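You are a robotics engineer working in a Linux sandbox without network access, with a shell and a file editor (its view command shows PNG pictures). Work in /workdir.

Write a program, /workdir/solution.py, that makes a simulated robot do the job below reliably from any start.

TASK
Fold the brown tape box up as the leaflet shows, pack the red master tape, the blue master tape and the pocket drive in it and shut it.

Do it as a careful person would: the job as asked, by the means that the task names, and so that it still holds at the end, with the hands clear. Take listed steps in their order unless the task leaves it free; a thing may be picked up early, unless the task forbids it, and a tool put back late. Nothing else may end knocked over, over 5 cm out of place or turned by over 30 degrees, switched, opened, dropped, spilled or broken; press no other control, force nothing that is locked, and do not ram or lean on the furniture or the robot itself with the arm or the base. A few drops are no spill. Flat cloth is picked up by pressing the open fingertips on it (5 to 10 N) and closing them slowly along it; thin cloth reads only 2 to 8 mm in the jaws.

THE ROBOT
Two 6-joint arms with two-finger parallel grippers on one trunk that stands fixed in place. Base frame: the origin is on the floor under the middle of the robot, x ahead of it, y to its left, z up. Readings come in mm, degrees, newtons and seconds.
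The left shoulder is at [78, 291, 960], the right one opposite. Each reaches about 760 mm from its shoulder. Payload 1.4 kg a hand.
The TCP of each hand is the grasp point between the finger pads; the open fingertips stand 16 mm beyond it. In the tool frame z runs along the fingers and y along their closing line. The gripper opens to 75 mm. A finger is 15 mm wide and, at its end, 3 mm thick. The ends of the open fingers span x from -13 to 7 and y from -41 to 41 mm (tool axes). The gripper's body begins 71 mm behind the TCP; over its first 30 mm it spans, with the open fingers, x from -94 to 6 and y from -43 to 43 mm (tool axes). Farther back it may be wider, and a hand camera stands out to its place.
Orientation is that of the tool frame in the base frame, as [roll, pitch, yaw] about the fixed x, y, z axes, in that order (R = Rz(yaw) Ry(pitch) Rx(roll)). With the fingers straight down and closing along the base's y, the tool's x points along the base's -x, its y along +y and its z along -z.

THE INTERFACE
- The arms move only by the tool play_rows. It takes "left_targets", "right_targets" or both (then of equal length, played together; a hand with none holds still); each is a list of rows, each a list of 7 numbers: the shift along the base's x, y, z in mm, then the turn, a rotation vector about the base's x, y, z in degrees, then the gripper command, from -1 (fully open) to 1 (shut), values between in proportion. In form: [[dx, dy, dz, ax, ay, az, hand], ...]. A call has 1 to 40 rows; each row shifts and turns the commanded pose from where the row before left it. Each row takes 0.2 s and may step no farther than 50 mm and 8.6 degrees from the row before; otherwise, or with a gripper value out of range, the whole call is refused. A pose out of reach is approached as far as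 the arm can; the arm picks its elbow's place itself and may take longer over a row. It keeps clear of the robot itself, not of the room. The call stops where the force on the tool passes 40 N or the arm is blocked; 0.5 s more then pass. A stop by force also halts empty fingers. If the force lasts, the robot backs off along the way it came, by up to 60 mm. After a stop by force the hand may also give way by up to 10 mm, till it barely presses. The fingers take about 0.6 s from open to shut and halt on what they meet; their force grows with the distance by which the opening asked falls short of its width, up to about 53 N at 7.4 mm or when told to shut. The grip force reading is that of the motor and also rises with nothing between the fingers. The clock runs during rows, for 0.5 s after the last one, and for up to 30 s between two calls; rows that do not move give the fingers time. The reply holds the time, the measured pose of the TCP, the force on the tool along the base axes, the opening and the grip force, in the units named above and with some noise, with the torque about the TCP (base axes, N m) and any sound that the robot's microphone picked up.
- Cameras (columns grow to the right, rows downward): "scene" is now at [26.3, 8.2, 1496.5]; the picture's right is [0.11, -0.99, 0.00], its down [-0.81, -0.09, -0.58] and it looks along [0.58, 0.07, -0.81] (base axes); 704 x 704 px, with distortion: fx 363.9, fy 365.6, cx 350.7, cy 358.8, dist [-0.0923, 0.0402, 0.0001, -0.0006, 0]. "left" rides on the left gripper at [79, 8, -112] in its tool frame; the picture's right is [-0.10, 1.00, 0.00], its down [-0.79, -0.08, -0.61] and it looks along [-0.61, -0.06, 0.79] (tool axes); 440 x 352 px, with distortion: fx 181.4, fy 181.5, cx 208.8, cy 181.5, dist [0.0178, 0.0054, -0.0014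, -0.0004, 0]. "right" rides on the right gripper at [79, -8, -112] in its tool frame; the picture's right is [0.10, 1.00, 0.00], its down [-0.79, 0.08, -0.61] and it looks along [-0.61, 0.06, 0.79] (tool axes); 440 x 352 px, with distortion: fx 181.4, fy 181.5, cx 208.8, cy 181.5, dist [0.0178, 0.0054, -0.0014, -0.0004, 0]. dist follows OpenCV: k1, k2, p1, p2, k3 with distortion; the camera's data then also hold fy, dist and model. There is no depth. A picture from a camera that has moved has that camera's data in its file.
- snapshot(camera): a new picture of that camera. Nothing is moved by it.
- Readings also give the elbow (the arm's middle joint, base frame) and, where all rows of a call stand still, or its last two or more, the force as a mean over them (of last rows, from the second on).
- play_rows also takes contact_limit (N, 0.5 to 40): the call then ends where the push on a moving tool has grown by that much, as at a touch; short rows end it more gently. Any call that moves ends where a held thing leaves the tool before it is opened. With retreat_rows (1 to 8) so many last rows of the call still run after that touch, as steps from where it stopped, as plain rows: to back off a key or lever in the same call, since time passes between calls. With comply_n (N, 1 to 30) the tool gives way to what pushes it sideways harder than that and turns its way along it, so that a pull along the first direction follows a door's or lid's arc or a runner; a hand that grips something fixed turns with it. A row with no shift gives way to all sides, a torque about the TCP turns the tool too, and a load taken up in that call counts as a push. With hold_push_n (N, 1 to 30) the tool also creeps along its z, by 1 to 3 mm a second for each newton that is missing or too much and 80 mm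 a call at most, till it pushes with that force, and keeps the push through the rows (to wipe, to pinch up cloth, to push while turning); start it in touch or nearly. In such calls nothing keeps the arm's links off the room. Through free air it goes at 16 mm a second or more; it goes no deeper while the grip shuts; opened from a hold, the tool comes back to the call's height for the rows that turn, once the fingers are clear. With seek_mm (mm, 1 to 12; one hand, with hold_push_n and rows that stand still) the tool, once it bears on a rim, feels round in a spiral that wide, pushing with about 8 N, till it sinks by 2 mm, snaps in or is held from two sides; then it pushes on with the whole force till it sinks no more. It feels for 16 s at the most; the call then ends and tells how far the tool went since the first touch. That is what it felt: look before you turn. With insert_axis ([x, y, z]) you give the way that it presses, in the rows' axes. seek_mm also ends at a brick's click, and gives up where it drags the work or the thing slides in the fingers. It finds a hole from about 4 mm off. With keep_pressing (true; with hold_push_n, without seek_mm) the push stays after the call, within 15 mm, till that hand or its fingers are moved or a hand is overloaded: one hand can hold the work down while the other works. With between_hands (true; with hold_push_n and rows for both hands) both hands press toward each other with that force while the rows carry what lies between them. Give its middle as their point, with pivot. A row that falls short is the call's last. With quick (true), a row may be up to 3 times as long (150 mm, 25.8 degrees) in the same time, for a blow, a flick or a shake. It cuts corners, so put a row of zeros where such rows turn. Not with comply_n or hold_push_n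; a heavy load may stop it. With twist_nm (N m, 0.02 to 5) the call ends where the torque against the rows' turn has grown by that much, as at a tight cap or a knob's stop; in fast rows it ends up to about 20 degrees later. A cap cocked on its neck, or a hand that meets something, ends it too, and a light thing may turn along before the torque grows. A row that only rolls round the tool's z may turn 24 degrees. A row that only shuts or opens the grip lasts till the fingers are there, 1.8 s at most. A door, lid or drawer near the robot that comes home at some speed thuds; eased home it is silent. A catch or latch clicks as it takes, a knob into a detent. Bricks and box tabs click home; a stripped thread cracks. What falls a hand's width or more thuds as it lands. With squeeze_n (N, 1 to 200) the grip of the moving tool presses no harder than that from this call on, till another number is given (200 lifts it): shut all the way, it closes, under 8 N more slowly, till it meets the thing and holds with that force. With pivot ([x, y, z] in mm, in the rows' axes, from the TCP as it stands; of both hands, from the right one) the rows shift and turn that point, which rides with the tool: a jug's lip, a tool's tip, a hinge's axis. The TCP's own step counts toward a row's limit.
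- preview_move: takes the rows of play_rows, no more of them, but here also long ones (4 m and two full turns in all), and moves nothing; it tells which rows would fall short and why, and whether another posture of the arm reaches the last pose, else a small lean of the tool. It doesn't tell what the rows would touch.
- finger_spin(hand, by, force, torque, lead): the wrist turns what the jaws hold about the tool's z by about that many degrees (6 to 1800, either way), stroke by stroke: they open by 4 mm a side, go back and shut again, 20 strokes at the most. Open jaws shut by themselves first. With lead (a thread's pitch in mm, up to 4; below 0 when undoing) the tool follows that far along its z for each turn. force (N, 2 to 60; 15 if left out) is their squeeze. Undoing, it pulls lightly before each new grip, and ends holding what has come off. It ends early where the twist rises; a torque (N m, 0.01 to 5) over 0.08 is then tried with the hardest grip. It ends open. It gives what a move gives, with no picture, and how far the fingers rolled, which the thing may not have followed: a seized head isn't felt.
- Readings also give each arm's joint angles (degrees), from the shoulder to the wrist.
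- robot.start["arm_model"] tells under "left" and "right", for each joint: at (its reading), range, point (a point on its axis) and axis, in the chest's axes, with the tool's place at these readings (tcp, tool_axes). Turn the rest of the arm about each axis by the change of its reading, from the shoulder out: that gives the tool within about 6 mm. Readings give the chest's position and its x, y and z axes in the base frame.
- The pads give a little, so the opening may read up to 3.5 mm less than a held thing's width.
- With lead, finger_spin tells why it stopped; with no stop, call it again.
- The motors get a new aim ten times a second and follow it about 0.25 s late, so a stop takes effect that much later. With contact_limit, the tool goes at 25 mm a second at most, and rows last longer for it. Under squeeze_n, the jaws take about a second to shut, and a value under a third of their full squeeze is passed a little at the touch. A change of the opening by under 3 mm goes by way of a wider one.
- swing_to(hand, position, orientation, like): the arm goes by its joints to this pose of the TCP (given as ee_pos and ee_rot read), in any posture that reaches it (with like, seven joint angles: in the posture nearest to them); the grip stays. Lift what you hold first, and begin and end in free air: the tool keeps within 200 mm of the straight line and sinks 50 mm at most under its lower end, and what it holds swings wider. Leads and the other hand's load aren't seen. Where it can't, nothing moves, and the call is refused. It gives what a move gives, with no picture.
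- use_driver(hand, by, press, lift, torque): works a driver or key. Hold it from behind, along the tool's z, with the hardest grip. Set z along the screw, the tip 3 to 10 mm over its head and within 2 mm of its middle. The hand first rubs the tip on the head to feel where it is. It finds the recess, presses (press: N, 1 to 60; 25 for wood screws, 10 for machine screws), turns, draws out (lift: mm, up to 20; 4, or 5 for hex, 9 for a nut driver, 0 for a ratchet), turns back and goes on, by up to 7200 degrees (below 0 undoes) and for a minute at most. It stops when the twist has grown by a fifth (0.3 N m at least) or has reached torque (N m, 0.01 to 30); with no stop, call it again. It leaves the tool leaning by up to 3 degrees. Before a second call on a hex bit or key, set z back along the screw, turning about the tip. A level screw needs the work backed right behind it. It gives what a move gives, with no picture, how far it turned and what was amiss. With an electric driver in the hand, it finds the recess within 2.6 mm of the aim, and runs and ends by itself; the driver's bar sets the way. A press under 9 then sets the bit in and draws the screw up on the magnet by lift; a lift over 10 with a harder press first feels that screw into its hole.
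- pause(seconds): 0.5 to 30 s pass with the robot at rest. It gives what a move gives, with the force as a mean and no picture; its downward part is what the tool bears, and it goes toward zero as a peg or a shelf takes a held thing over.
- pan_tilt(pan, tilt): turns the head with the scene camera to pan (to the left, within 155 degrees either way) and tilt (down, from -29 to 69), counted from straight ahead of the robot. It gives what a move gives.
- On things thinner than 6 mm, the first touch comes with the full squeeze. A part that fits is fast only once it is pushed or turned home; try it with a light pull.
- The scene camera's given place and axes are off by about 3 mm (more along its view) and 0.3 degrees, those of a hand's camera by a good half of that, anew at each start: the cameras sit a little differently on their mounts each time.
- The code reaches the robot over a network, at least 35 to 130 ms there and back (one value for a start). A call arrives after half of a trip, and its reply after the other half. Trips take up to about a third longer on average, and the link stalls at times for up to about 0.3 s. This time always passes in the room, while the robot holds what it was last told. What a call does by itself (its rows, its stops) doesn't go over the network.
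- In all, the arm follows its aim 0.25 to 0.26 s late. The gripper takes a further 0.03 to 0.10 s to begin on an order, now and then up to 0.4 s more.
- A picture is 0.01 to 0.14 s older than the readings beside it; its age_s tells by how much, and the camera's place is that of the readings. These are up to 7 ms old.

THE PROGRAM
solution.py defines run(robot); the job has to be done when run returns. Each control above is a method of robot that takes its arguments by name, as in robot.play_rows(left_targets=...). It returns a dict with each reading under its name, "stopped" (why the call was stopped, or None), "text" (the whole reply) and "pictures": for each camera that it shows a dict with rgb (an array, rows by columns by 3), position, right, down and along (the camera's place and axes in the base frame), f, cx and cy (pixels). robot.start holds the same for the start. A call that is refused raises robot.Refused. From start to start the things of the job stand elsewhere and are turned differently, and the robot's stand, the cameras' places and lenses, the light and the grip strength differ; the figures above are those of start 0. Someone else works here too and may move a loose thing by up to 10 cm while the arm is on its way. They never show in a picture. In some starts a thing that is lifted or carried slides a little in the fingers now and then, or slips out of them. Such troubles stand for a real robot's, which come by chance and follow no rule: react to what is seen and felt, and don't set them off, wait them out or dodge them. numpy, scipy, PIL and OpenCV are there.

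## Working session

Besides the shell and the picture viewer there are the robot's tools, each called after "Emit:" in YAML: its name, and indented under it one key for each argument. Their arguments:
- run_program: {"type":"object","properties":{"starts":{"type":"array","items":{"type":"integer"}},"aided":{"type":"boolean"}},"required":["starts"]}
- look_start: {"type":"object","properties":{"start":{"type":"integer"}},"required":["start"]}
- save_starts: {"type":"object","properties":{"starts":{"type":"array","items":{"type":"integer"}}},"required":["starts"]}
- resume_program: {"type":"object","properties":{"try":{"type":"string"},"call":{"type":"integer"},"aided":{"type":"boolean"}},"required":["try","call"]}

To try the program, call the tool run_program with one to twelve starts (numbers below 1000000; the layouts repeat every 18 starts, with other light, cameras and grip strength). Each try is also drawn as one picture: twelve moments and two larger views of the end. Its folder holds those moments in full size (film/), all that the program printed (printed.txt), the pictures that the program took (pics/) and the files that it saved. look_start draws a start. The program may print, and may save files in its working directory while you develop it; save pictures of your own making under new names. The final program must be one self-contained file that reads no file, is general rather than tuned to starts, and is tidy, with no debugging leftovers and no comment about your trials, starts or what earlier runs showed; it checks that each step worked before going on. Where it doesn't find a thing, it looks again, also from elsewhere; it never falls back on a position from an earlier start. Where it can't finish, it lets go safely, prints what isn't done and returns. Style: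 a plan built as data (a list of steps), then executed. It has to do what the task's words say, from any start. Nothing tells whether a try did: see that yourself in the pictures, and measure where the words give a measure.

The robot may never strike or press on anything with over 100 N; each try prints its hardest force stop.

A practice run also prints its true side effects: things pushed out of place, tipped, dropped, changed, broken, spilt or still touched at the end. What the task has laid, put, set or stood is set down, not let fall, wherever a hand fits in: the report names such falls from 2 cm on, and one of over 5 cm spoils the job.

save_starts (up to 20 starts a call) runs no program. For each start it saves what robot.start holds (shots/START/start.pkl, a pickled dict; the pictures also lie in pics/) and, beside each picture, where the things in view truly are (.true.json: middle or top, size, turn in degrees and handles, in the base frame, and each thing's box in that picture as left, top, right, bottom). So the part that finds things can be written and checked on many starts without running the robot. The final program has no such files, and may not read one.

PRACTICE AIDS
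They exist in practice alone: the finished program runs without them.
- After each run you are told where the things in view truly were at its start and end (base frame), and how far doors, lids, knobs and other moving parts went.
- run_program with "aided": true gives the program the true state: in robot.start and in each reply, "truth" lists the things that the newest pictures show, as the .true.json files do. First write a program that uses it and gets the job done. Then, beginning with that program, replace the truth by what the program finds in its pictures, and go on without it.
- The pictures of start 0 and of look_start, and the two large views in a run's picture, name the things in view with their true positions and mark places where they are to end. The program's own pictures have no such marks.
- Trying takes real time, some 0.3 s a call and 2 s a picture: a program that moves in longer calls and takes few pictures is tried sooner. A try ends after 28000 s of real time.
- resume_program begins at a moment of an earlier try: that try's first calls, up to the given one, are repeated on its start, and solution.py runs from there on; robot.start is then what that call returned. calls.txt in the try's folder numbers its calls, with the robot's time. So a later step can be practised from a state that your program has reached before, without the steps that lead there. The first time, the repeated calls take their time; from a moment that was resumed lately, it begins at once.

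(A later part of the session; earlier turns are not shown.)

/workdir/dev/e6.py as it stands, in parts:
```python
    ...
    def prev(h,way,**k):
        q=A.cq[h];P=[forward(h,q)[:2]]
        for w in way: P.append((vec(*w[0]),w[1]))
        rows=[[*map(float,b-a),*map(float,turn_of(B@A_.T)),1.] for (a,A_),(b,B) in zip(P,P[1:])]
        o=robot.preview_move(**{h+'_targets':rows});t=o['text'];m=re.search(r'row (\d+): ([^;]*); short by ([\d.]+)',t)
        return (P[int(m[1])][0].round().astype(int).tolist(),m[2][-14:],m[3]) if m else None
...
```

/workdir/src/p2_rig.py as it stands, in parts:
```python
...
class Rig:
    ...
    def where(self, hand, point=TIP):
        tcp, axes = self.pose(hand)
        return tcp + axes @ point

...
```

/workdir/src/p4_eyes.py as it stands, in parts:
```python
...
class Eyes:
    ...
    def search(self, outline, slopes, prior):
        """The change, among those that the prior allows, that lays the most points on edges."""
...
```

```bash
cd /workdir; for f in runs/05[5-9]_*/log.txt; do n=$(grep -c "force on the tool" $f); s=$(dirname $f | sed 's/.*start//'); [ $n -gt 0 ] && echo "$(dirname $f) L$((s%18)) stops=$(grep -c '(the force on' $f) $(awk '/=====/{t=$0} /\(the force on/{print t}' $f | sed 's/.*===== //; s/ t=.*//' | uniq -c | tr '\n' ' ')"; done; python3 dev/calls.py 59 118:131-135:160-164:172-178:443-447; python3 - <<'E'
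import pickle
L=pickle.load(open('/workdir/runs/059_start118/log.pkl','rb'))
for n in (135,178,209): print(L[n][2]['text'][:900]);print()
E
```

```text
runs/055_start18 L0 stops=0 
runs/056_start73 L1 stops=1       1 fold up the near side 
runs/056_start80 L8 stops=2       1 fold up the far side       1 fold up the near side 
runs/056_start82 L10 stops=3       2 fold up the near side       1 fold up the far wing 
runs/057_start102 L12 stops=4       1 fold up the far side       2 fold up the near side       1 roll and lock the front wall 
runs/057_start107 L17 stops=2       2 fold up the far side 
runs/057_start90 L0 stops=1       1 fold up the near side 
runs/057_start92 L2 stops=1       1 fold up the near side 
runs/057_start99 L9 stops=1       1 fold up the far wing 
runs/059_start106 L16 stops=2       1 put the things aside       1 roll and lock the front wall 
runs/059_start108 L0 stops=1       1 roll and lock the front wall 
runs/059_start111 L3 stops=1       1 fold up the far side 
runs/059_start114 L6 stops=1       1 fold up the near side 
runs/059_start115 L7 stops=1       1 fold up the far side 
runs/059_start118 L10 stops=15      15 fold up the near side 
runs/059_start121 L13 stops=1       1 fold up the near side 
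runs/059_start122 L14 stops=3       3 fold up the near side 
runs/059_start123 L15 stops=2       2 fold up the near side 
runs/059_start125 L17 stops=1       1 fold up the far side 
118 #131 l 6/6  tip [-108   -8   12] q [ 46  36 105  33  92 -16] ord-q [0 1 0 0 0 0] lag [ 1  2 -3] F [0 0 0] w75
118 #132 l 6/6  tip [-109  -10   -2] q [ 46  38 105  31  90 -16] ord-q [ 0  4  2 -1 -2  0] lag [-21  11 -28] F [ 1 -1 14] w75
118 #133 l 4/4  tip [-108  -10   -3] q [ 46  38 105  32  90 -16] ord-q [ 0  5  2 -2 -1  0] lag [-17  16 -35] F [-1 -1 18] w71
118 #134 l 9/9  tip [-102   -8    7] q [ 38  44  94  46  77 -25] ord-q [-2  5  1 -7  2 -3] lag [ 12  12 -42] F [-4 -3 20] w67
118 #135 l 10/13  the force on the tool tip [-105   -7   20] q [ 30  58  74  70  59 -38] ord-q [-2  8 -5 -6  2 -6] lag [ 32   6 -51] F [ 2 -1  1] w48
118 #160 l 6/6  tip [-101  -10   12] q [ 42  39 100  36  92 -18] ord-q [0 0 0 0 0 0] lag [ 0  3 -3] F [1 0 1] w75
118 #161 l 6/6  tip [-104  -10   -2] q [ 42  41 100  34  90 -18] ord-q [ 0  4  2 -1 -3  0] lag [-24  11 -30] F [ 0  0 13] w75
118 #162 l 4/4  tip [-96  -9  -2] q [ 41  41 100  34  92 -19] ord-q [ 0  4  2 -1 -3  0] lag [-21   9 -29] F [ 1 -2 13] w43
118 #163 l 23/23  tip [-60 -29   3] q [ 24  71  50  78  57 -43] ord-q [ 0  5  0 -3  4 -4] lag [ -3  16 -42] F [-6  3 17] w12
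118 #164 l 10/10  tip [-60 -29   4] q [ 24  71  50  78  57 -43] ord-q [ 0  5  0 -3  4 -4] lag [ -3  17 -42] F [-6  2 17] w12
118 #176 l 7/7  tip [-77  -9  12] q [ 37  44  90  40  91 -22] ord-q [0 1 0 0 0 0] lag [ 0  2 -3] F [0 0 0] w75
118 #177 l 6/6  tip [-82 -10  -3] q [ 37  46  91  38  90 -21] ord-q [ 0  4  2 -1 -3  0] lag [-26  10 -33] F [ 1  0 15] w75
118 #178 l 20/20  the force on the tool tip [-51 -16  13] q [ 24  70  47  78  65 -37] ord-q [ -2   8  -2 -11   7  -6] lag [ 36  24 -76] F [ 2 -2  2] w40
118 #443 l 6/6  tip [-80  -9  11] q [ 45  35 106  32  92 -20] ord-q [0 0 0 0 0 0] lag [-1  1 -2] F [-1 -1  0] w74
118 #444 l 6/6  tip [-84  -9  -2] q [ 45  37 107  31  90 -20] ord-q [ 0  4  2 -1 -3  0] lag [-23  10 -26] F [ 2  0 14] w74
118 #445 l 22/22  tip [-37 -13   6] q [ 26  68  57  78  61 -46] ord-q [ -1   6   0 -15   7  -5] lag [ 42  10 -71] F [-11   3  22] w30
118 #446 l 20/20  tip [-37 -14   4] q [ 26  68  57  78  61 -46] ord-q [ -1   5   0 -15   7  -5] lag [ 41  10 -70] F [-6  0 20] w23
118 #447 l 14/14  tip [-80 -10  71] q [ 45  29 101  44  92 -20] ord-q [0 0 0 0 0 0] lag [ 1 -2  3] F [-1  0 -1] w75
time: 250.6
left_ee_pos: [330.8, 69.4, 778.9]
left_ee_rot: [-143.2, 0.6, 117.4]
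left_contact_force: [1.6, -0.7, 1.3]
left_torque: [0.01, 0.01, 0.0]
left_grip_width: 48.3
left_grasp_force: 0.1
left_joint angles: [30.5, 57.9, 0.0, 73.9, 69.5, 59.3, -38.3]
left_elbow: [270.1, 176.1, 1099.6]
right_ee_pos: [193.9, -441.3, 1010.2]
right_ee_rot: [178.2, 1.2, -180.0]
right_contact_force: [-0.9, 0.0, 0.9]
right_torque: [0.03, 0.0, 0.02]
right_grip_width: 75.0
right_grasp_force: 0.1
right_joint angles: [-40.1, -9.3, 0.0, 106.0, 83.5, 87.8, -40.1]
right_elbow: [41.6, -288.1, 1220.2]
left joints allow a turn about the tool's z of: [80.0, -160.0]
chest position: [-0.1, -0.1, 960.0]
chest axes: [[1.0, 0.0, 0.0], [0.0, 1.0, 0.0], [0.0, 0.0, 1.0]]
head pan, tilt: [-10.9, 56.5]
stops so far: 1, the hardest at 40 N
stopped in row 10 (left hand): the force on the tool passed its limit at 40 N (the readings

time: 319.9
left_ee_pos: [428.5, 88.9, 775.5]
left_ee_rot: [-151.6, 3.2, 123.0]
left_contact_force: [2.4, -2.3, 2.3]
left_torque: [0.08, -0.04, 0.05]
left_grip_width: 40.3
left_grasp_force: 0.3
left_joint angles: [23.6, 69.8, 0.0, 46.7, 77.6, 65.0, -37.4]
left_elbow: [304.9, 193.1, 1050.3]
right_ee_pos: [244.3, -445.9, 1017.3]
right_ee_rot: [179.5, 2.8, -179.9]
right_contact_force: [-0.1, 0.9, -0.7]
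right_torque: [0.02, -0.03, 0.01]
right_grip_width: 75.0
right_grasp_force: 0.1
right_joint angles: [-33.8, -1.6, 0.0, 97.3, 82.3, 88.0, -33.9]
right_elbow: [70.7, -306.1, 1223.7]
left joints allow a turn about the tool's z of: [80.0, -160.0]
chest position: [-0.1, -0.1, 960.0]
chest axes: [[1.0, 0.0, 0.0], [0.0, 1.0, 0.0], [0.0, 0.0, 1.0]]
head pan, tilt: [-10.9, 56.5]
stops so far: 2, the hardest at 40 N
stopped in row 20 (left hand): the force on the tool passed its limit at 40 N (the read

time: 366.4
left_ee_pos: [416.1, 75.2, 769.9]
left_ee_rot: [-149.7, 5.4, 118.2]
left_contact_force: [-7.4, 4.8, 17.3]
left_torque: [0.05, -0.61, 0.07]
left_grip_width: 45.0
left_grasp_force: 0.1
left_joint angles: [25.5, 69.6, 0.0, 48.7, 76.9, 62.9, -41.4]
left_elbow: [301.7, 183.6, 1052.2]
right_ee_pos: [192.9, -441.1, 1007.5]
right_ee_rot: [177.9, 0.6, -179.9]
right_contact_force: [0.1, 0.8, 0.5]
right_torque: [-0.01, 0.0, -0.02]
right_grip_width: 75.0
right_grasp_force: 0.0
right_joint angles: [-40.0, -8.9, 0.0, 106.4, 83.4, 88.0, -40.1]
right_elbow: [44.6, -288.6, 1222.9]
left joints allow a turn about the tool's z of: [70.0, -160.0]
chest position: [-0.4, -0.1, 960.0]
chest axes: [[1.0, 0.0, 0.0003], [0.0, 1.0, 0.0], [-0.0003, 0.0, 1.0]]
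head pan, tilt: [-10.9, 56.5]
stops so far: 4, the hardest at 40 N
stopped in row 20 (left hand): the force on the tool passed its limit at 40 N (t
```

```bash
cd /workdir; cat > dev/wt.py <<'E'
import pickle,glob,sys,re,numpy as np
for f in sorted(glob.glob('/workdir/runs/%s_*/log.pkl'%sys.argv[1])):
    L=pickle.load(open(f,'rb'));tr=[]
    for n,(name,k,o) in enumerate(L):
        T={t['name'].replace('brown tape box','').strip():t for t in o.get('truth') or []}
        if 'wall top' in T and 'inner wall' in T and o.get('time'): tr.append((o['time'],T['wall top']['now'],T['inner wall']['now'],T.get('front wall',{}).get('now',0),n))
    tr=np.array(tr)
    if not len(tr) or tr[:,1].max()<30: continue
    lk=np.where((tr[:,1]+tr[:,2]>172)&(tr[:,3]>85))[0]
    if not len(lk): print(f.split('/')[-2],'no lock');continue
    t0=tr[lk[0],0]
    print(f.split('/')[-2],'maxWT %.0f maxIW %.0f'%(tr[:,1].max(),tr[:,2].max()),'WT after',np.interp(t0+np.array([10,20,30,45,60,100,150,200,300,400,500,900]),tr[:,0],tr[:,1]).round().astype(int))
E
python3 dev/wt.py '05[4-9]'
```

```text
056_start73 maxWT 98 maxIW 112 WT after [81 81 81 81 81 81 81 81 81 81 81 81]
056_start77 maxWT 98 maxIW 110 WT after [84 83 83 83 83 83 83 83 83 83 83 83]
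056_start78 maxWT 98 maxIW 110 WT after [81 80 80 80 80 80 80 81 81 81 80 82]
056_start80 maxWT 98 maxIW 111 WT after [81 81 81 81 81 81 81 81 81 80 80 81]
056_start82 maxWT 98 maxIW 111 WT after [82 82 82 82 82 82 82 82 82 82 82 82]
056_start85 maxWT 98 maxIW 110 WT after [83 82 82 82 82 82 82 82 82 82 82 83]
057_start101 maxWT 98 maxIW 109 WT after [81 81 81 81 81 81 81 81 81 81 81 82]
057_start102 maxWT 98 maxIW 110 WT after [80 81 81 85 86 85 85 84 84 84 83 83]
057_start103 maxWT 95 maxIW 109 WT after [81 81 81 81 81 84 90 90 90 90 90 90]
057_start105 maxWT 97 maxIW 111 WT after [75 79 80 80 80 80 80 80 80 80 79 80]
057_start107 maxWT 98 maxIW 108 WT after [80 80 80 80 80 80 80 80 80 80 80 81]
057_start90 maxWT 99 maxIW 110 WT after [81 80 81 81 81 81 81 81 82 82 82 83]
057_start92 maxWT 98 maxIW 110 WT after [80 80 80 80 80 80 80 80 80 80 80 81]
057_start93 maxWT 98 maxIW 100 WT after [85 85 85 89 89 89 89 89 89 89 89 89]
057_start94 maxWT 98 maxIW 108 WT after [84 83 83 83 83 83 83 83 82 82 82 82]
057_start97 maxWT 99 maxIW 109 WT after [84 83 83 87 87 87 90 90 90 90 90 90]
057_start99 maxWT 98 maxIW 110 WT after [82 82 82 82 82 82 82 82 82 82 81 82]
059_start106 no lock
059_start108 maxWT 97 maxIW 110 WT after [83 83 83 82 82 82 82 82 82 81 81 81]
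059_start111 maxWT 79 maxIW 111 WT after [75 77 79 78 77 77 77 75 75 73 73 72]
059_start115 maxWT 81 maxIW 112 WT after [74 76 77 77 81 79 79 79 78 76 75 74]
059_start116 maxWT 98 maxIW 111 WT after [82 82 82 82 82 82 82 82 81 81 81 82]
059_start118 maxWT 99 maxIW 109 WT after [81 81 81 80 80 81 81 81 81 81 80 80]
059_start121 maxWT 81 maxIW 112 WT after [71 73 73 73 81 80 80 80 78 77 76 75]
059_start122 maxWT 98 maxIW 110 WT after [81 81 81 81 81 81 81 81 81 81 81 82]
059_start123 maxWT 98 maxIW 108 WT after [82 82 82 82 82 82 82 82 82 82 82 83]
059_start125 maxWT 98 maxIW 100 WT after [84 84 84 84 84 84 84 84 84 83 83 83]
```

```bash
cd /workdir/runs; for s in 97 93 103; do echo "--- $s"; sed -n '/roll and lock/,/far wing/p' 057_start$s/log.txt | cut -c1-150 | sed -n '/shut r\|TROUBLE/,$p' | grep -v "look\|moved" | head -24; done; for s in 116 118 123; do echo "--- $s"; sed -n '/hinge error/,/shut r/p' 059_start$s/log.txt | cut -c1-130 | sed -n '5,12p'; done
```

```text
--- 97
#272 shut r want [-10 -99  10] is [-10 -97  22] F [-1 -5  4] w15 box(390,129,0)4/0 IW=91 WT=76 fS=89 
#276 shut r want [-10 -99  10] is [ -10 -100   20] F [ 0 -4  4] w8 IW=109 WT=71 
#280 shut r want [-10 -99  10] is [-10 -99  18] F [-1 -5  4] w9 IW=97 WT=84 
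#282 off r want [-10 -94 118] is [-10 -94 115] F [-3 -2  0] w26  
#289 TROUBLE the inner wall did not lock 
#298 top r want [-10 -81  48] is [-10 -85  45] F [-2  1 16] w0 box(390,129,1)4/0 IW=93 WT=87 
#302 TROUBLE the inner wall did not lock box(390,128,1)4/0 
#320 square l want [-35  45   1] is [-41  47   1] F [-2  0 24] w53 box(400,123,0)0/0  
#325 f[0. 0.] r want [ -10 -114   36] is [ -7 -95  52] F [-2 -3  0] w58  
#326 f[-1. -2.] r want [ -10 -114   36] is [ -7 -97  49] F [-1 -1  1] w58  
#327 f[-3. -4.] r want [ -10 -114   36] is [ -11 -103   40] F [-1 -1  1] w58  
#328 f[-3. -5.] r want [ -10 -107   39] is [ -15 -101   33] F [-1 -1  0] w58  
#329 f[-4. -4.] r want [-10 -99  40] is [-13 -96  32] F [-2 -2  0] w58  
#330 f[-4. -3.] r want [-10 -99  40] is [-12 -96  34] F [1 0 1] w58  
#331 f[0. 0.] r want [-10 -99  38] is [ -15 -104   14] F [ 0 -1  1] w44  
#332 f[0. 3.] r want [-10 -99  38] is [ -13 -100   19] F [ 3  3 -1] w44  
#333 f[0. 6.] r want [-10 -99  38] is [-13 -97  26] F [ 3  2 -1] w44  
#334 f[0. 8.] r want [-10 -99  24] is [-12 -96  26] F [ 0 -1  1] w36  
#335 f[0. 7.] r want [-10 -99  14] is [-12 -95  24] F [-3 -4  0] w28  
#336 f[0. 6.] r want [-10 -99  14] is [-12 -95  23] F [ 1 -1  1] w28  
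#337 f[0. 5.] r want [-10 -99  14] is [-12 -96  18] F [ 0 -2  1] w28  
#338 f[0. 4.] r want [-10 -99  10] is [-12 -95  17] F [-1 -2  1] w20  
#339 f[0. 3.] r want [-10 -99  10] is [-12 -95  16] F [ 0 -1  2] w20  
#340 shut r want [-10 -99  10] is [-11 -95  16] F [ 2 -1  2] w9 IW=94 
--- 93
#252 TROUBLE a move was stopped: stopped in row 2 (right hand): the held thing left the tool; the commanded pose is now the measured one box(388,148,0
#271 square l want [-35  45   1] is [-42  48   1] F [ 0  0 24] w54 box(398,128,0)0/0 nS=91 
#276 f[0. 0.] r want [ -10 -115   36] is [-10 -99  48] F [-2 -3 -1] w58 nFE=90 FW=88 WT=54 fFE=95 
#277 f[-1. -2.] r want [ -10 -115   36] is [ -10 -100   46] F [ 2 -1  0] w58 fFE=93 
#278 f[-2. -3.] r want [ -10 -115   36] is [  -9 -104   43] F [-2 -3  2] w58 FW=82 fFE=88 
#279 f[-3. -4.] r want [ -10 -107   39] is [ -10 -102   39] F [-1 -1  2] w58 IW=26 FW=84 WT=59 fFE=92 
#280 f[-3. -4.] r want [-10 -99  40] is [-10 -97  37] F [-1 -2  1] w58 IW=28 FW=90 WT=62 fFE=101 fS=84 
#281 f[0. 0.] r want [-10 -99  38] is [-10 -99  22] F [-2 -1  3] w44 IW=37 FW=89 WT=93 fFE=91 fS=90 
#282 f[0. 2.] r want [-10 -99  38] is [-11 -99  23] F [-1 -2  1] w44  
#283 f[0. 4.] r want [-10 -99  38] is [-11 -99  24] F [2 0 0] w44  
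#284 f[0. 6.] r want [-10 -99  24] is [-10 -97  24] F [2 1 2] w39 IW=39 WT=96 
#285   (the held thing left the tool;)
#286 f[0. 6.] r want [-10 -99  14] is [-11 -97  23] F [ 0 -3  3] w28 IW=50 
#287 f[0. 4.] r want [-10 -99  14] is [-10 -97  23] F [ 1 -1  5] w28  
#288   (the held thing left the tool;)
#289 f[0. 3.] r want [-10 -99  14] is [-10 -97  22] F [-3 -6  4] w28  
#290 f[0. 2.] r want [-10 -99  10] is [-11 -97  22] F [-2 -4  6] w21 IW=63 
#291 f[ 0. -0.] r want [-10 -99  10] is [-10 -97  22] F [-1 -4  7] w21  
#292 f[ 0. -2.] r want [-10 -99  10] is [-10 -97  22] F [ 3 -1  9] w21  
#293 shut r want [-10 -99  10] is [-10 -94  23] F [ 0 -5  4] w14 IW=98 FW=90 WT=73 
#297 shut r want [-10 -99  10] is [-10 -96  20] F [-2 -4  4] w9 IW=95 WT=85 
#299 off r want [-10 -94 118] is [-11 -93 117] F [0 0 0] w26  
#306 TROUBLE the inner wall did not lock box(399,128,0)0/0 
#315 top r want [-10 -81  48] is [-10 -84  45] F [-1  0 17] w0 box(399,128,1)0/0 IW=90 WT=89 
--- 103
#278 shut r want [-10 -99  10] is [-11 -94  20] F [ 1 -1  3] w9 WT=71 IW=109 
#282 shut r want [-10 -99  10] is [-11 -94  18] F [-3 -3  1] w9 box(391,134,0)6/0 WT=81 IW=100 ['heard: click, click']
#284 off r want [-10 -95 118] is [-14 -96 116] F [-4 -3 -1] w26  
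#291 TROUBLE the inner wall did not lock 
#309 square l want [-35  45   1] is [-43  47   1] F [-2  2 25] w52 box(403,124,0)1/0  
#315 f[0. 0.] r want [-10 -76  68] is [-12 -76  60] F [0 0 1] w62  
#316 f[0. 2.] r want [-10 -76  68] is [-12 -72  64] F [-1  0  0] w62  
#317 f[0. 3.] r want [-10 -76  68] is [-10 -68  69] F [0 0 0] w62  
#318   hinge error 9
#318 d153 r27 m170 o0 r want [-10 -82  68] is [-10 -73  68] F [-1  0 -1] w62  
#319 d216 r22 m170 o-0 r want [-10 -70  63] is [-15 -74  43] F [-3 -3  0] w56  
#320 d274 r36 m170 o4 r want [-10 -64  51] is [-20 -93  17] F [-2 -2  0] w52  
#321 f[0. 0.] r want [-10 -99  38] is [ -15 -105   12] F [-1 -2 -1] w44  
#322 f[0. 3.] r want [-10 -99  38] is [ -15 -105   16] F [4 3 0] w44  
#323 f[0. 7.] r want [-10 -99  38] is [ -17 -105   22] F [-1 -1 -2] w44  
#324 f[0. 8.] r want [-10 -99  24] is [ -16 -105   23] F [-3 -2  1] w35  
#325 f[0. 8.] r want [-10 -99  14] is [ -16 -104   24] F [-2 -4  0] w28  
#326 f[0. 7.] r want [-10 -99  14] is [ -16 -104   23] F [-5 -7  2] w28  
#327 f[0. 5.] r want [-10 -99  14] is [ -17 -105   22] F [-1 -3  1] w28  
#328 f[0. 4.] r want [-10 -99  10] is [ -16 -105   20] F [-1 -3  1] w20 IW=98 
#329 f[0. 3.] r want [-10 -99  10] is [ -15 -104   17] F [-2 -4  2] w20  
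#330 f[0. 2.] r want [-10 -99  10] is [ -14 -104   14] F [-2 -6  4] w20  
#331 shut r want [-10 -99  10] is [ -14 -104   14] F [ 0 -2  0] w9 FW=90 
#335 shut r want [-10 -99  10] is [ -13 -103   12] F [-2 -5 -2] w8 box(404,125,0)1/0 WT=84 
--- 116
#319 d127 r24 m170 o0 r want [-10 -83  75] is [ -9 -85  74] F [-1 -7  4] w62 WT=32 
#320 d140 r24 m170 o1 r want [-10 -80  72] is [ -9 -81  71] F [ 0 -6  3] w60 WT=46 
#321 d152 r24 m170 o1 r want [-10 -75  68] is [ -9 -78  67] F [-1 -6  4] w58 WT=58 fFE=99 
#322 d158 r22 m170 o1 r want [-10 -73  63] is [ -9 -77  64] F [ 0 -5  6] w57 WT=63 
#323 d163 r23 m170 o2 r want [-10 -72  61] is [ -9 -76  63] F [ 0 -4  6] w55 nFE=105 IW=12 WT=66 
#324 d164 r23 m170 o2 r want [-10 -69  59] is [ -9 -75  63] F [ 1 -5  7] w55  
#325 d169 r22 m205 o3 r want [-10 -69  59] is [-10 -75  61] F [ 0 -5 11] w55 WT=68 
#326 d172 r22 m205 o4 r want [-10 -66  57] is [ -9 -75  60] F [-1 -6  7] w54 nFE=103 WT=71 fS=86 
--- 118
#529 d149 r26 m170 o-1 r want [-10 -75  71] is [-10 -74  69] F [-3 -4  5] w59 WT=44 fFE=95 
#530 d168 r25 m170 o-0 r want [-10 -71  64] is [-10 -71  61] F [-3 -4  5] w57 WT=61 fFE=98 
#531 d191 r26 m170 o2 r want [-10 -64  57] is [-10 -69  52] F [-2 -3  6] w55 WT=82 fS=88 
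#532 d205 r36 m170 o4 r want [-10 -61  51] is [-10 -60  41] F [-2 -2  4] w52 nFE=92 WT=98 fFE=93 fS=90 
#533 f[0. 0.] r want [-10 -99  38] is [-10 -99  30] F [ 0 -3  6] w44 box(394,130,0)3/0 IW=15 
#534 f[0. 1.] r want [-10 -99  24] is [-11 -99  23] F [-4 -4  7] w35 IW=35 fFE=92 
#535   (the held thing left the tool;)
#536 f[0. 1.] r want [-10 -99  14] is [-10 -98  18] F [-1 -4  5] w27 nFE=90 IW=53 fFE=90 
--- 123
#308 d135 r24 m170 o0 r want [-10 -81  74] is [ -9 -82  72] F [-1 -6  4] w60 WT=35 
#309 d149 r24 m170 o1 r want [-10 -77  70] is [ -9 -78  68] F [-1 -6  4] w59 WT=50 
#310 d162 r23 m170 o1 r want [-10 -73  64] is [ -9 -76  63] F [-1 -5  6] w57 WT=61 fFE=99 
#311 d170 r23 m170 o2 r want [-10 -70  59] is [ -9 -74  60] F [ 0 -4  6] w55 nFE=105 WT=65 IW=12 fS=84 
#312 d174 r24 m170 o3 r want [-10 -65  56] is [ -9 -73  59] F [-1 -6  8] w54 WT=68 IW=14 
#313 d181 r25 m205 o4 r want [-10 -64  54] is [ -9 -72  56] F [-2 -6  6] w53 nFE=100 WT=72 IW=17 fS=86 
#314 d203 r46 m205 o6 r want [-10 -64  51] is [-11 -52  39] F [1 0 3] w53 nFE=91 WT=96 IW=15 fFE=92 fS=90 
#315 f[0. 0.] r want [-10 -99  38] is [ -11 -102   27] F [-1 -2  3] w44 WT=98 IW=23 fFE=91 
```

```bash
cd /workdir/runs; for s in 057_start105 059_start125 057_start102; do echo "--- $s"; sed -n '/roll and lock/,/far wing/p' $s/log.txt | cut -c1-160 | sed -n '/hinge error/,$p' | grep -v "look\|moved" | awk '/TROUBLE/{c++} c<2' | grep -v " d1[0-4]\| d9" | head -42; done
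```

```text
--- 057_start105
#258   hinge error 6
#261 d161 r25 m170 o-1 r want [-10 -75  69] is [ -8 -73  65] F [-1 -3  4] w58 WT=67 
#262 d182 r23 m170 o-0 r want [-10 -70  60] is [ -7 -72  56] F [-1 -1  5] w55 WT=83 
#263 d185 r25 m170 o4 r want [-10 -64  51] is [ -8 -70  54] F [ 0 -5  9] w53 box(387,141,1)5/0  
#264 d185 r26 m170 o5 r want [-10 -62  51] is [ -7 -69  54] F [ 1 -5  9] w52 IW=14 
#265 d185 r27 m170 o6 r want [-10 -61  51] is [ -8 -68  54] F [-2 -8  9] w52 box(388,141,1)5/0  
#266 d183 r27 m170 o6 r want [-10 -60  51] is [ -7 -68  55] F [ 0 -6  9] w52  
#267 d183 r28 m170 o6 r want [-10 -60  51] is [ -7 -67  55] F [ 2 -6 11] w52 box(388,141,1)5/1  
#268 d184 r28 m170 o6 r want [-10 -59  51] is [ -7 -67  54] F [ 1 -4  9] w52  
#269 d183 r28 m170 o6 r want [-10 -59  51] is [ -7 -68  55] F [ 3 -4  8] w52  
#270 d184 r28 m170 o6 r want [-10 -60  51] is [ -7 -67  55] F [-1 -7  9] w52 fFE=-24 
#271 d184 r28 m170 o5 r want [-10 -59  51] is [ -7 -67  55] F [ 0 -5 10] w53  
#272 d184 r28 m170 o5 r want [-10 -59  51] is [ -6 -67  55] F [ 1 -5 10] w52 box(388,142,1)5/1 WT=81 
#273 d184 r29 m170 o5 r want [-10 -59  51] is [ -7 -66  54] F [-2 -9  9] w52 fS=72 
#274 d184 r28 m170 o5 r want [-10 -58  51] is [ -6 -67  54] F [-1 -6  9] w53  
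#275 d184 r29 m170 o5 r want [-10 -59  51] is [ -6 -67  54] F [ 0 -5  9] w53  
#277 off r want [-10 -86 118] is [ -8 -87 117] F [ 0 -1  0] w53 box(388,142,0)5/0 FW=52 WT=47 IW=2 fS=78 fFE=-19 
#282 TROUBLE the inner wall did not lock box(389,142,0)5/0 nS=83
#300 square l want [-35  45   1] is [-42  46   1] F [-1  0 24] w53 box(397,133,0)0/0 nS=92 FW=46 fS=82 
#306 f[0. 0.] r want [-10 -86  77] is [ -9 -78  82] F [-1 -2  0] w62 FW=65 WT=68 IW=5 fS=78 fFE=-23 
#307 f[ 0. -2.] r want [-10 -86  77] is [ -9 -78  79] F [-3 -2  2] w63 WT=71 
#308   hinge error 10
#309 d153 r26 m170 o-0 r want [-10 -78  73] is [ -9 -73  68] F [-1 -2  2] w61 FW=70 WT=82 IW=7 
#310 d185 r25 m170 o-0 r want [-10 -70  62] is [ -9 -69  54] F [-1 -1  3] w57 WT=97 IW=9 
#311 d189 r27 m170 o3 r want [-10 -61  51] is [ -9 -67  52] F [ 0 -3  8] w53 WT=95 IW=12 
#312 d188 r28 m170 o5 r want [-10 -59  51] is [ -9 -66  52] F [ 0 -5  8] w53 nFE=91 
#313 d189 r28 m170 o5 r want [-10 -58  51] is [ -9 -66  52] F [-1 -7  8] w52  
#314 d189 r29 m170 o5 r want [-10 -58  51] is [ -9 -65  52] F [ 1 -5  8] w52 nFE=92 FW=72 
#315 d189 r29 m170 o5 r want [-10 -57  51] is [ -9 -65  52] F [ 0 -5  7] w52  
#316 d189 r29 m170 o5 r want [-10 -57  51] is [ -9 -65  52] F [ 0 -6  8] w52  
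#317 d189 r29 m170 o5 r want [-10 -57  51] is [ -9 -65  52] F [ 0 -4  8] w52  
#318 d189 r30 m170 o5 r want [-10 -57  51] is [ -9 -64  52] F [ 1 -5  8] w52  
#319 d190 r29 m170 o5 r want [-10 -57  51] is [ -9 -65  51] F [-1 -4  7] w52  
#320 d190 r29 m170 o5 r want [-10 -57  51] is [ -9 -65  51] F [ 0 -4  8] w52  
#321 d190 r30 m170 o5 r want [-10 -57  51] is [ -9 -64  51] F [ 0 -5  7] w52  
#322 d190 r30 m170 o5 r want [-10 -57  51] is [ -9 -64  51] F [ 0 -4  7] w52  
#323 d189 r30 m170 o4 r want [-10 -57  51] is [ -9 -64  52] F [ 1 -3  8] w52 FW=73 
#324 d189 r30 m170 o4 r want [-10 -57  51] is [ -9 -64  52] F [ 0 -5  7] w52  
#325 d190 r30 m170 o4 r want [-10 -57  51] is [ -9 -64  51] F [ 0 -5  7] w52  
#327 off r want [-10 -84 118] is [-10 -84 115] F [ 1 -1  0] w53 FW=69 WT=54 IW=1 
--- 059_start125
#365   hinge error 7
#369 d158 r26 m170 o0 r want [-10 -72  66] is [-10 -73  66] F [ 0 -4  6] w58 nFE=108 WT=58 fFE=99 
#370 d166 r25 m170 o0 r want [-10 -70  61] is [-10 -72  62] F [ 1 -2  7] w56 nFE=105 WT=65 fS=84 
#371 d170 r25 m170 o2 r want [-10 -66  58] is [-10 -71  61] F [-1 -5  8] w54 nFE=104 IW=13 WT=67 
#372 d173 r25 m205 o3 r want [-10 -64  56] is [-10 -71  59] F [-3 -7 10] w54 IW=14 WT=69 
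#373 d175 r25 m240 o4 r want [-10 -62  54] is [-10 -70  59] F [-1 -6  9] w54 IW=16 WT=71 fS=86 
#374 d178 r25 m275 o4 r want [-10 -62  53] is [-10 -70  57] F [ 0 -6 11] w54 nFE=100 WT=73 
#375 d182 r28 m310 o5 r want [-10 -62  51] is [-10 -67  56] F [-3 -6 10] w54 WT=80 fS=88 
#376 d188 r36 m310 o5 r want [-10 -59  51] is [-10 -59  51] F [ 2 -3  7] w54 nFE=99 WT=86 fS=90 
#377   (the held thing left the tool;)
#378 f[0. 0.] r want [-10 -99  38] is [ -9 -98  27] F [-1 -3  6] w44 nFE=90 IW=25 WT=98 fFE=90 
#379 f[0. 1.] r want [-10 -99  38] is [ -9 -97  28] F [4 2 4] w44  
#380 f[0. 3.] r want [-10 -99  38] is [ -9 -97  28] F [1 0 3] w44  
#381 f[0. 4.] r want [-10 -99  24] is [ -9 -97  27] F [-4 -3  6] w34 IW=36 
#382 f[0. 3.] r want [-10 -99  14] is [ -9 -96  25] F [-2 -3  6] w27 box(398,136,0)6/0 IW=50 
#383 f[0. 2.] r want [-10 -99  14] is [ -8 -96  23] F [ 1 -2  5] w28  
#384 f[ 0. -0.] r want [-10 -99  14] is [ -8 -96  21] F [-2 -3  6] w28 IW=52 
#385 f[ 0. -1.] r want [-10 -99  10] is [ -8 -95  21] F [-4 -6  7] w22 IW=60 
#386 f[ 0. -3.] r want [-10 -99  10] is [ -8 -95  21] F [-2 -3 10] w22  
#387 f[ 0. -5.] r want [-10 -99  10] is [ -8 -95  20] F [-3 -5 11] w22  
#388 shut r want [-10 -99  10] is [ -8 -93  22] F [ 0 -3  3] w15 IW=94 WT=75 FW=90 
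#392 shut r want [-10 -99  10] is [ -7 -96  20] F [ 0 -2  4] w9 IW=97 WT=84 
#394 off r want [-10 -94 118] is [-10 -95 115] F [-2 -2 -1] w26  
#402 ===== fold up the far wing t=796 box(402,136,0)6/0 
--- 057_start102
#243   hinge error 4
#248 d156 r22 m170 o2 r want [-10 -75  68] is [ -9 -78  65] F [-1 -7  4] w58 WT=56 
#249 d164 r22 m170 o2 r want [-10 -72  62] is [ -9 -76  62] F [ 0 -5  6] w56 box(383,134,0)10/0 WT=62 IW=12 
#250 d169 r22 m170 o3 r want [-10 -68  59] is [ -9 -75  61] F [-2 -7  7] w55 nFE=107 WT=64 IW=13 
#251 d172 r23 m170 o4 r want [-10 -66  57] is [ -9 -74  59] F [-3 -8  8] w55 WT=65 
#252 d178 r23 m205 o5 r want [-10 -65  55] is [ -9 -74  57] F [ 0 -8  8] w54 nFE=105 WT=68 IW=16 
#253 d183 r22 m205 o7 r want [-10 -65  52] is [ -9 -74  55] F [-3 -9 11] w54 WT=70 IW=18 fS=86 
#254 d188 r33 m205 o7 r want [-10 -65  51] is [ -9 -63  52] F [-2 -6  8] w54 nFE=99 WT=76 fFE=100 fS=88 
#255   (the held thing left the tool;)
#256 f[0. 0.] r want [-10 -99  38] is [ -11 -103   25] F [ 0 -2  4] w44 box(384,134,0)9/0 nFE=90 WT=97 IW=27 fFE=90 fS=90 
#257 f[0. 2.] r want [-10 -99  38] is [ -11 -102   26] F [3 1 3] w44  
#258 f[0. 3.] r want [-10 -99  38] is [ -11 -102   26] F [3 0 2] w44  
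#259   (the held thing left the tool;)
#260 f[0. 5.] r want [-10 -99  24] is [ -11 -102   25] F [ 0 -3  5] w36 box(384,134,0)10/0 IW=36 
#261   (the held thing left the tool;)
#262 f[0. 4.] r want [-10 -99  14] is [ -11 -100   25] F [-2 -6  5] w28 IW=46 
#263 f[0. 3.] r want [-10 -99  14] is [ -11 -100   25] F [-2 -4  6] w28  
#264 f[0. 1.] r want [-10 -99  14] is [ -11 -101   23] F [ 1 -1  6] w28 IW=48 
#265 f[ 0. -1.] r want [-10 -99  10] is [ -11 -101   22] F [ 2 -2  9] w21 IW=61 
#266 f[ 0. -3.] r want [-10 -99  10] is [ -10 -100   22] F [-1 -3 11] w21  
#267 f[ 0. -5.] r want [-10 -99  10] is [ -10 -101   22] F [-1 -4 12] w21  
#268 shut r want [-10 -99  10] is [-10 -99  24] F [-1 -5  5] w12 WT=70 IW=102 fS=88 
#272 shut r want [-10 -99  10] is [  -8 -101   21] F [-2 -4  3] w8 WT=76 IW=104 
#276 shut r want [-10 -99  10] is [  -8 -100   19] F [-3 -6  3] w9 box(384,135,0)10/0 WT=81 IW=99 
#278 off r want [-10 -94 118] is [-10 -94 121] F [-2 -1  0] w26 box(385,135,0)10/0  
#279   (the force on the tool passed i)
#282 TROUBLE a move was stopped: stopped in row 2 (left hand): the force on the tool passed its limit at 47 N (the readings are from after the stop); the comman
#291 top r want [-10 -81  48] is [-10 -85  45] F [ 0  2 17] w0 box(384,134,1)10/0 WT=85 IW=94 
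#295 ===== fold up the far wing t=543 
```

```bash
cd /workdir; cat > /tmp/a.py <<'E'
import pickle,glob,re,numpy as np
for f in sorted(glob.glob('/workdir/runs/05[6-9]_*/log.pkl')):
    L=pickle.load(open(f,'rb'));cmd={'left':75,'right':75};prev=None;out=[]
    for n,(name,k,o) in enumerate(L):
        if name=='play_rows':
            st=str(o.get('stopped'));m=re.search(r'row (\d+) \((\w+) hand\): the held',st)
            if m:
                h=m[2];rows=k.get(h+'_targets');c=[(1-r[6])*37.5 for r in rows] if rows else [cmd[h]]
                out.append('#%d%s r%s/%d c%.0f>%.0f w%.0f>%.0f g%.0f>%.0f'%(n,h[0],m[1],len(c),cmd[h],c[min(int(m[1]),len(c))-1],prev[h+'_grip_width'],o[h+'_grip_width'],prev[h+'_grasp_force'],o[h+'_grasp_force']))
            for h in cmd:
                if k.get(h+'_targets'): cmd[h]=(1-k[h+'_targets'][min(int(m[1]),len(k[h+'_targets']))-1 if m else -1][6])*37.5
        if 'left_grip_width' in o: prev=o
    print(f.split('/')[-2],' | '.join(out))
E
python3 /tmp/a.py | cut -c1-420
```

```text
056_start73 #318r r2/2 c44>35 w44>38 g2>1 | #320r r2/2 c35>28 w33>29 g3>2
056_start77 #344r r2/2 c44>35 w44>37 g0>6
056_start78 
056_start80 #162l r2/20 c23>23 w25>22 g8>2 | #338r r2/2 c35>28 w35>31 g2>2
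056_start82 #153l r5/20 c24>24 w29>27 g5>2 | #349r r2/2 c44>35 w45>38 g1>0
056_start85 #87l r11/20 c23>23 w29>22 g5>2 | #239r r1/1 c28>28 w28>28 g3>3 | #242r r1/1 c20>20 w20>23 g21>0 | #243r r1/2 c20>20 w23>23 g0>3
057_start101 #115l r2/12 c12>12 w12>12 g2>2 | #297r r5/5 c53>44 w54>48 g0>2 | #301r r2/2 c44>35 w44>38 g4>4 | #303r r2/2 c35>28 w35>31 g3>2
057_start102 #255r r5/5 c53>44 w54>44 g0>0 | #259r r2/2 c44>35 w44>38 g2>2 | #261r r2/2 c35>28 w36>31 g4>6
057_start103 #100l r6/20 c23>23 w26>20 g8>2 | #266r r6/6 c53>44 w54>47 g0>5 | #267r r2/2 c44>44 w47>47 g5>0
057_start104 
057_start105 #371r r1/1 c28>20 w29>22 g14>6
057_start107 #360r r2/2 c35>28 w33>31 g3>2 | #361r r2/2 c28>28 w31>28 g2>2
057_start90 #143l r3/12 c12>12 w12>12 g2>2 | #144l r3/12 c12>12 w12>12 g2>2 | #156l r6/20 c23>23 w28>26 g4>1 | #350r r2/2 c35>28 w34>32 g3>2 | #353r r1/1 c28>28 w28>28 g3>3
057_start92 #25r r3/5 c0>0 w47>0 g0>34 | #138l r15/20 c24>24 w29>23 g7>1
057_start93 #245r r2/2 c35>28 w35>28 g5>4 | #246r r2/2 c28>28 w28>28 g4>4 | #247r r2/2 c28>28 w28>28 g4>4 | #248r r2/2 c28>28 w28>28 g4>3 | #249r r3/1 c28>28 w28>28 g3>3 | #285r r2/2 c35>28 w39>28 g2>4 | #288r r1/1 c28>28 w28>28 g4>4
057_start94 #131l r18/20 c24>24 w27>28 g7>1 | #216r r2/2 c35>28 w34>32 g4>2 | #219r r1/1 c28>28 w28>28 g3>3 | #381l r4/10 c16>16 w20>16 g6>4 | #382l r4/8 c16>16 w16>16 g4>3 | #383l r4/6 c16>16 w16>16 g3>2 | #384l r4/4 c16>16 w16>16 g2>2
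057_start97 #102l r20/20 c24>24 w27>24 g7>1 | #265r r2/2 c35>28 w35>28 g2>5
057_start99 #299r r2/2 c35>28 w34>31 g5>3 | #301r r1/1 c28>28 w31>29 g2>1 | #602r r9/15 c0>0 w57>0 g53>42 | #621r r9/13 c0>0 w57>0 g54>38
058_start0 
058_start107 
058_start17 
058_start18 
058_start35 
058_start90 
059_start106 #275r r5/5 c53>44 w53>44 g0>3 | #276r r2/2 c44>44 w44>44 g3>3 | #277r r2/2 c44>44 w44>44 g3>3 | #278r r2/2 c44>44 w44>44 g3>2 | #279r r3/1 c44>44 w44>44 g2>2
059_start108 #396r r1/1 c28>28 w28>28 g4>2
059_start109 
059_start111 #269r r2/2 c44>35 w44>38 g1>1
059_start114 
059_start115 #261r r2/2 c35>28 w34>31 g2>0
059_start116 #84r r8/19 c0>0 w49>0 g60>46 | #175l r11/20 c23>23 w28>26 g7>2 | #226l r10/20 c25>25 w31>28 g5>1 | #330r r5/5 c53>44 w54>44 g0>3 | #331r r2/2 c44>44 w44>44 g3>2
059_start118 #535r r2/2 c35>28 w35>31 g4>2
059_start121 #260r r1/1 c28>20 w28>23 g3>2
059_start122 #84l r4/20 c22>22 w26>22 g7>2 | #304r r2/2 c35>28 w36>32 g3>2
059_start123 #319r r2/2 c35>28 w36>28 g3>4
059_start125 #377r r6/6 c53>44 w54>44 g0>3
```

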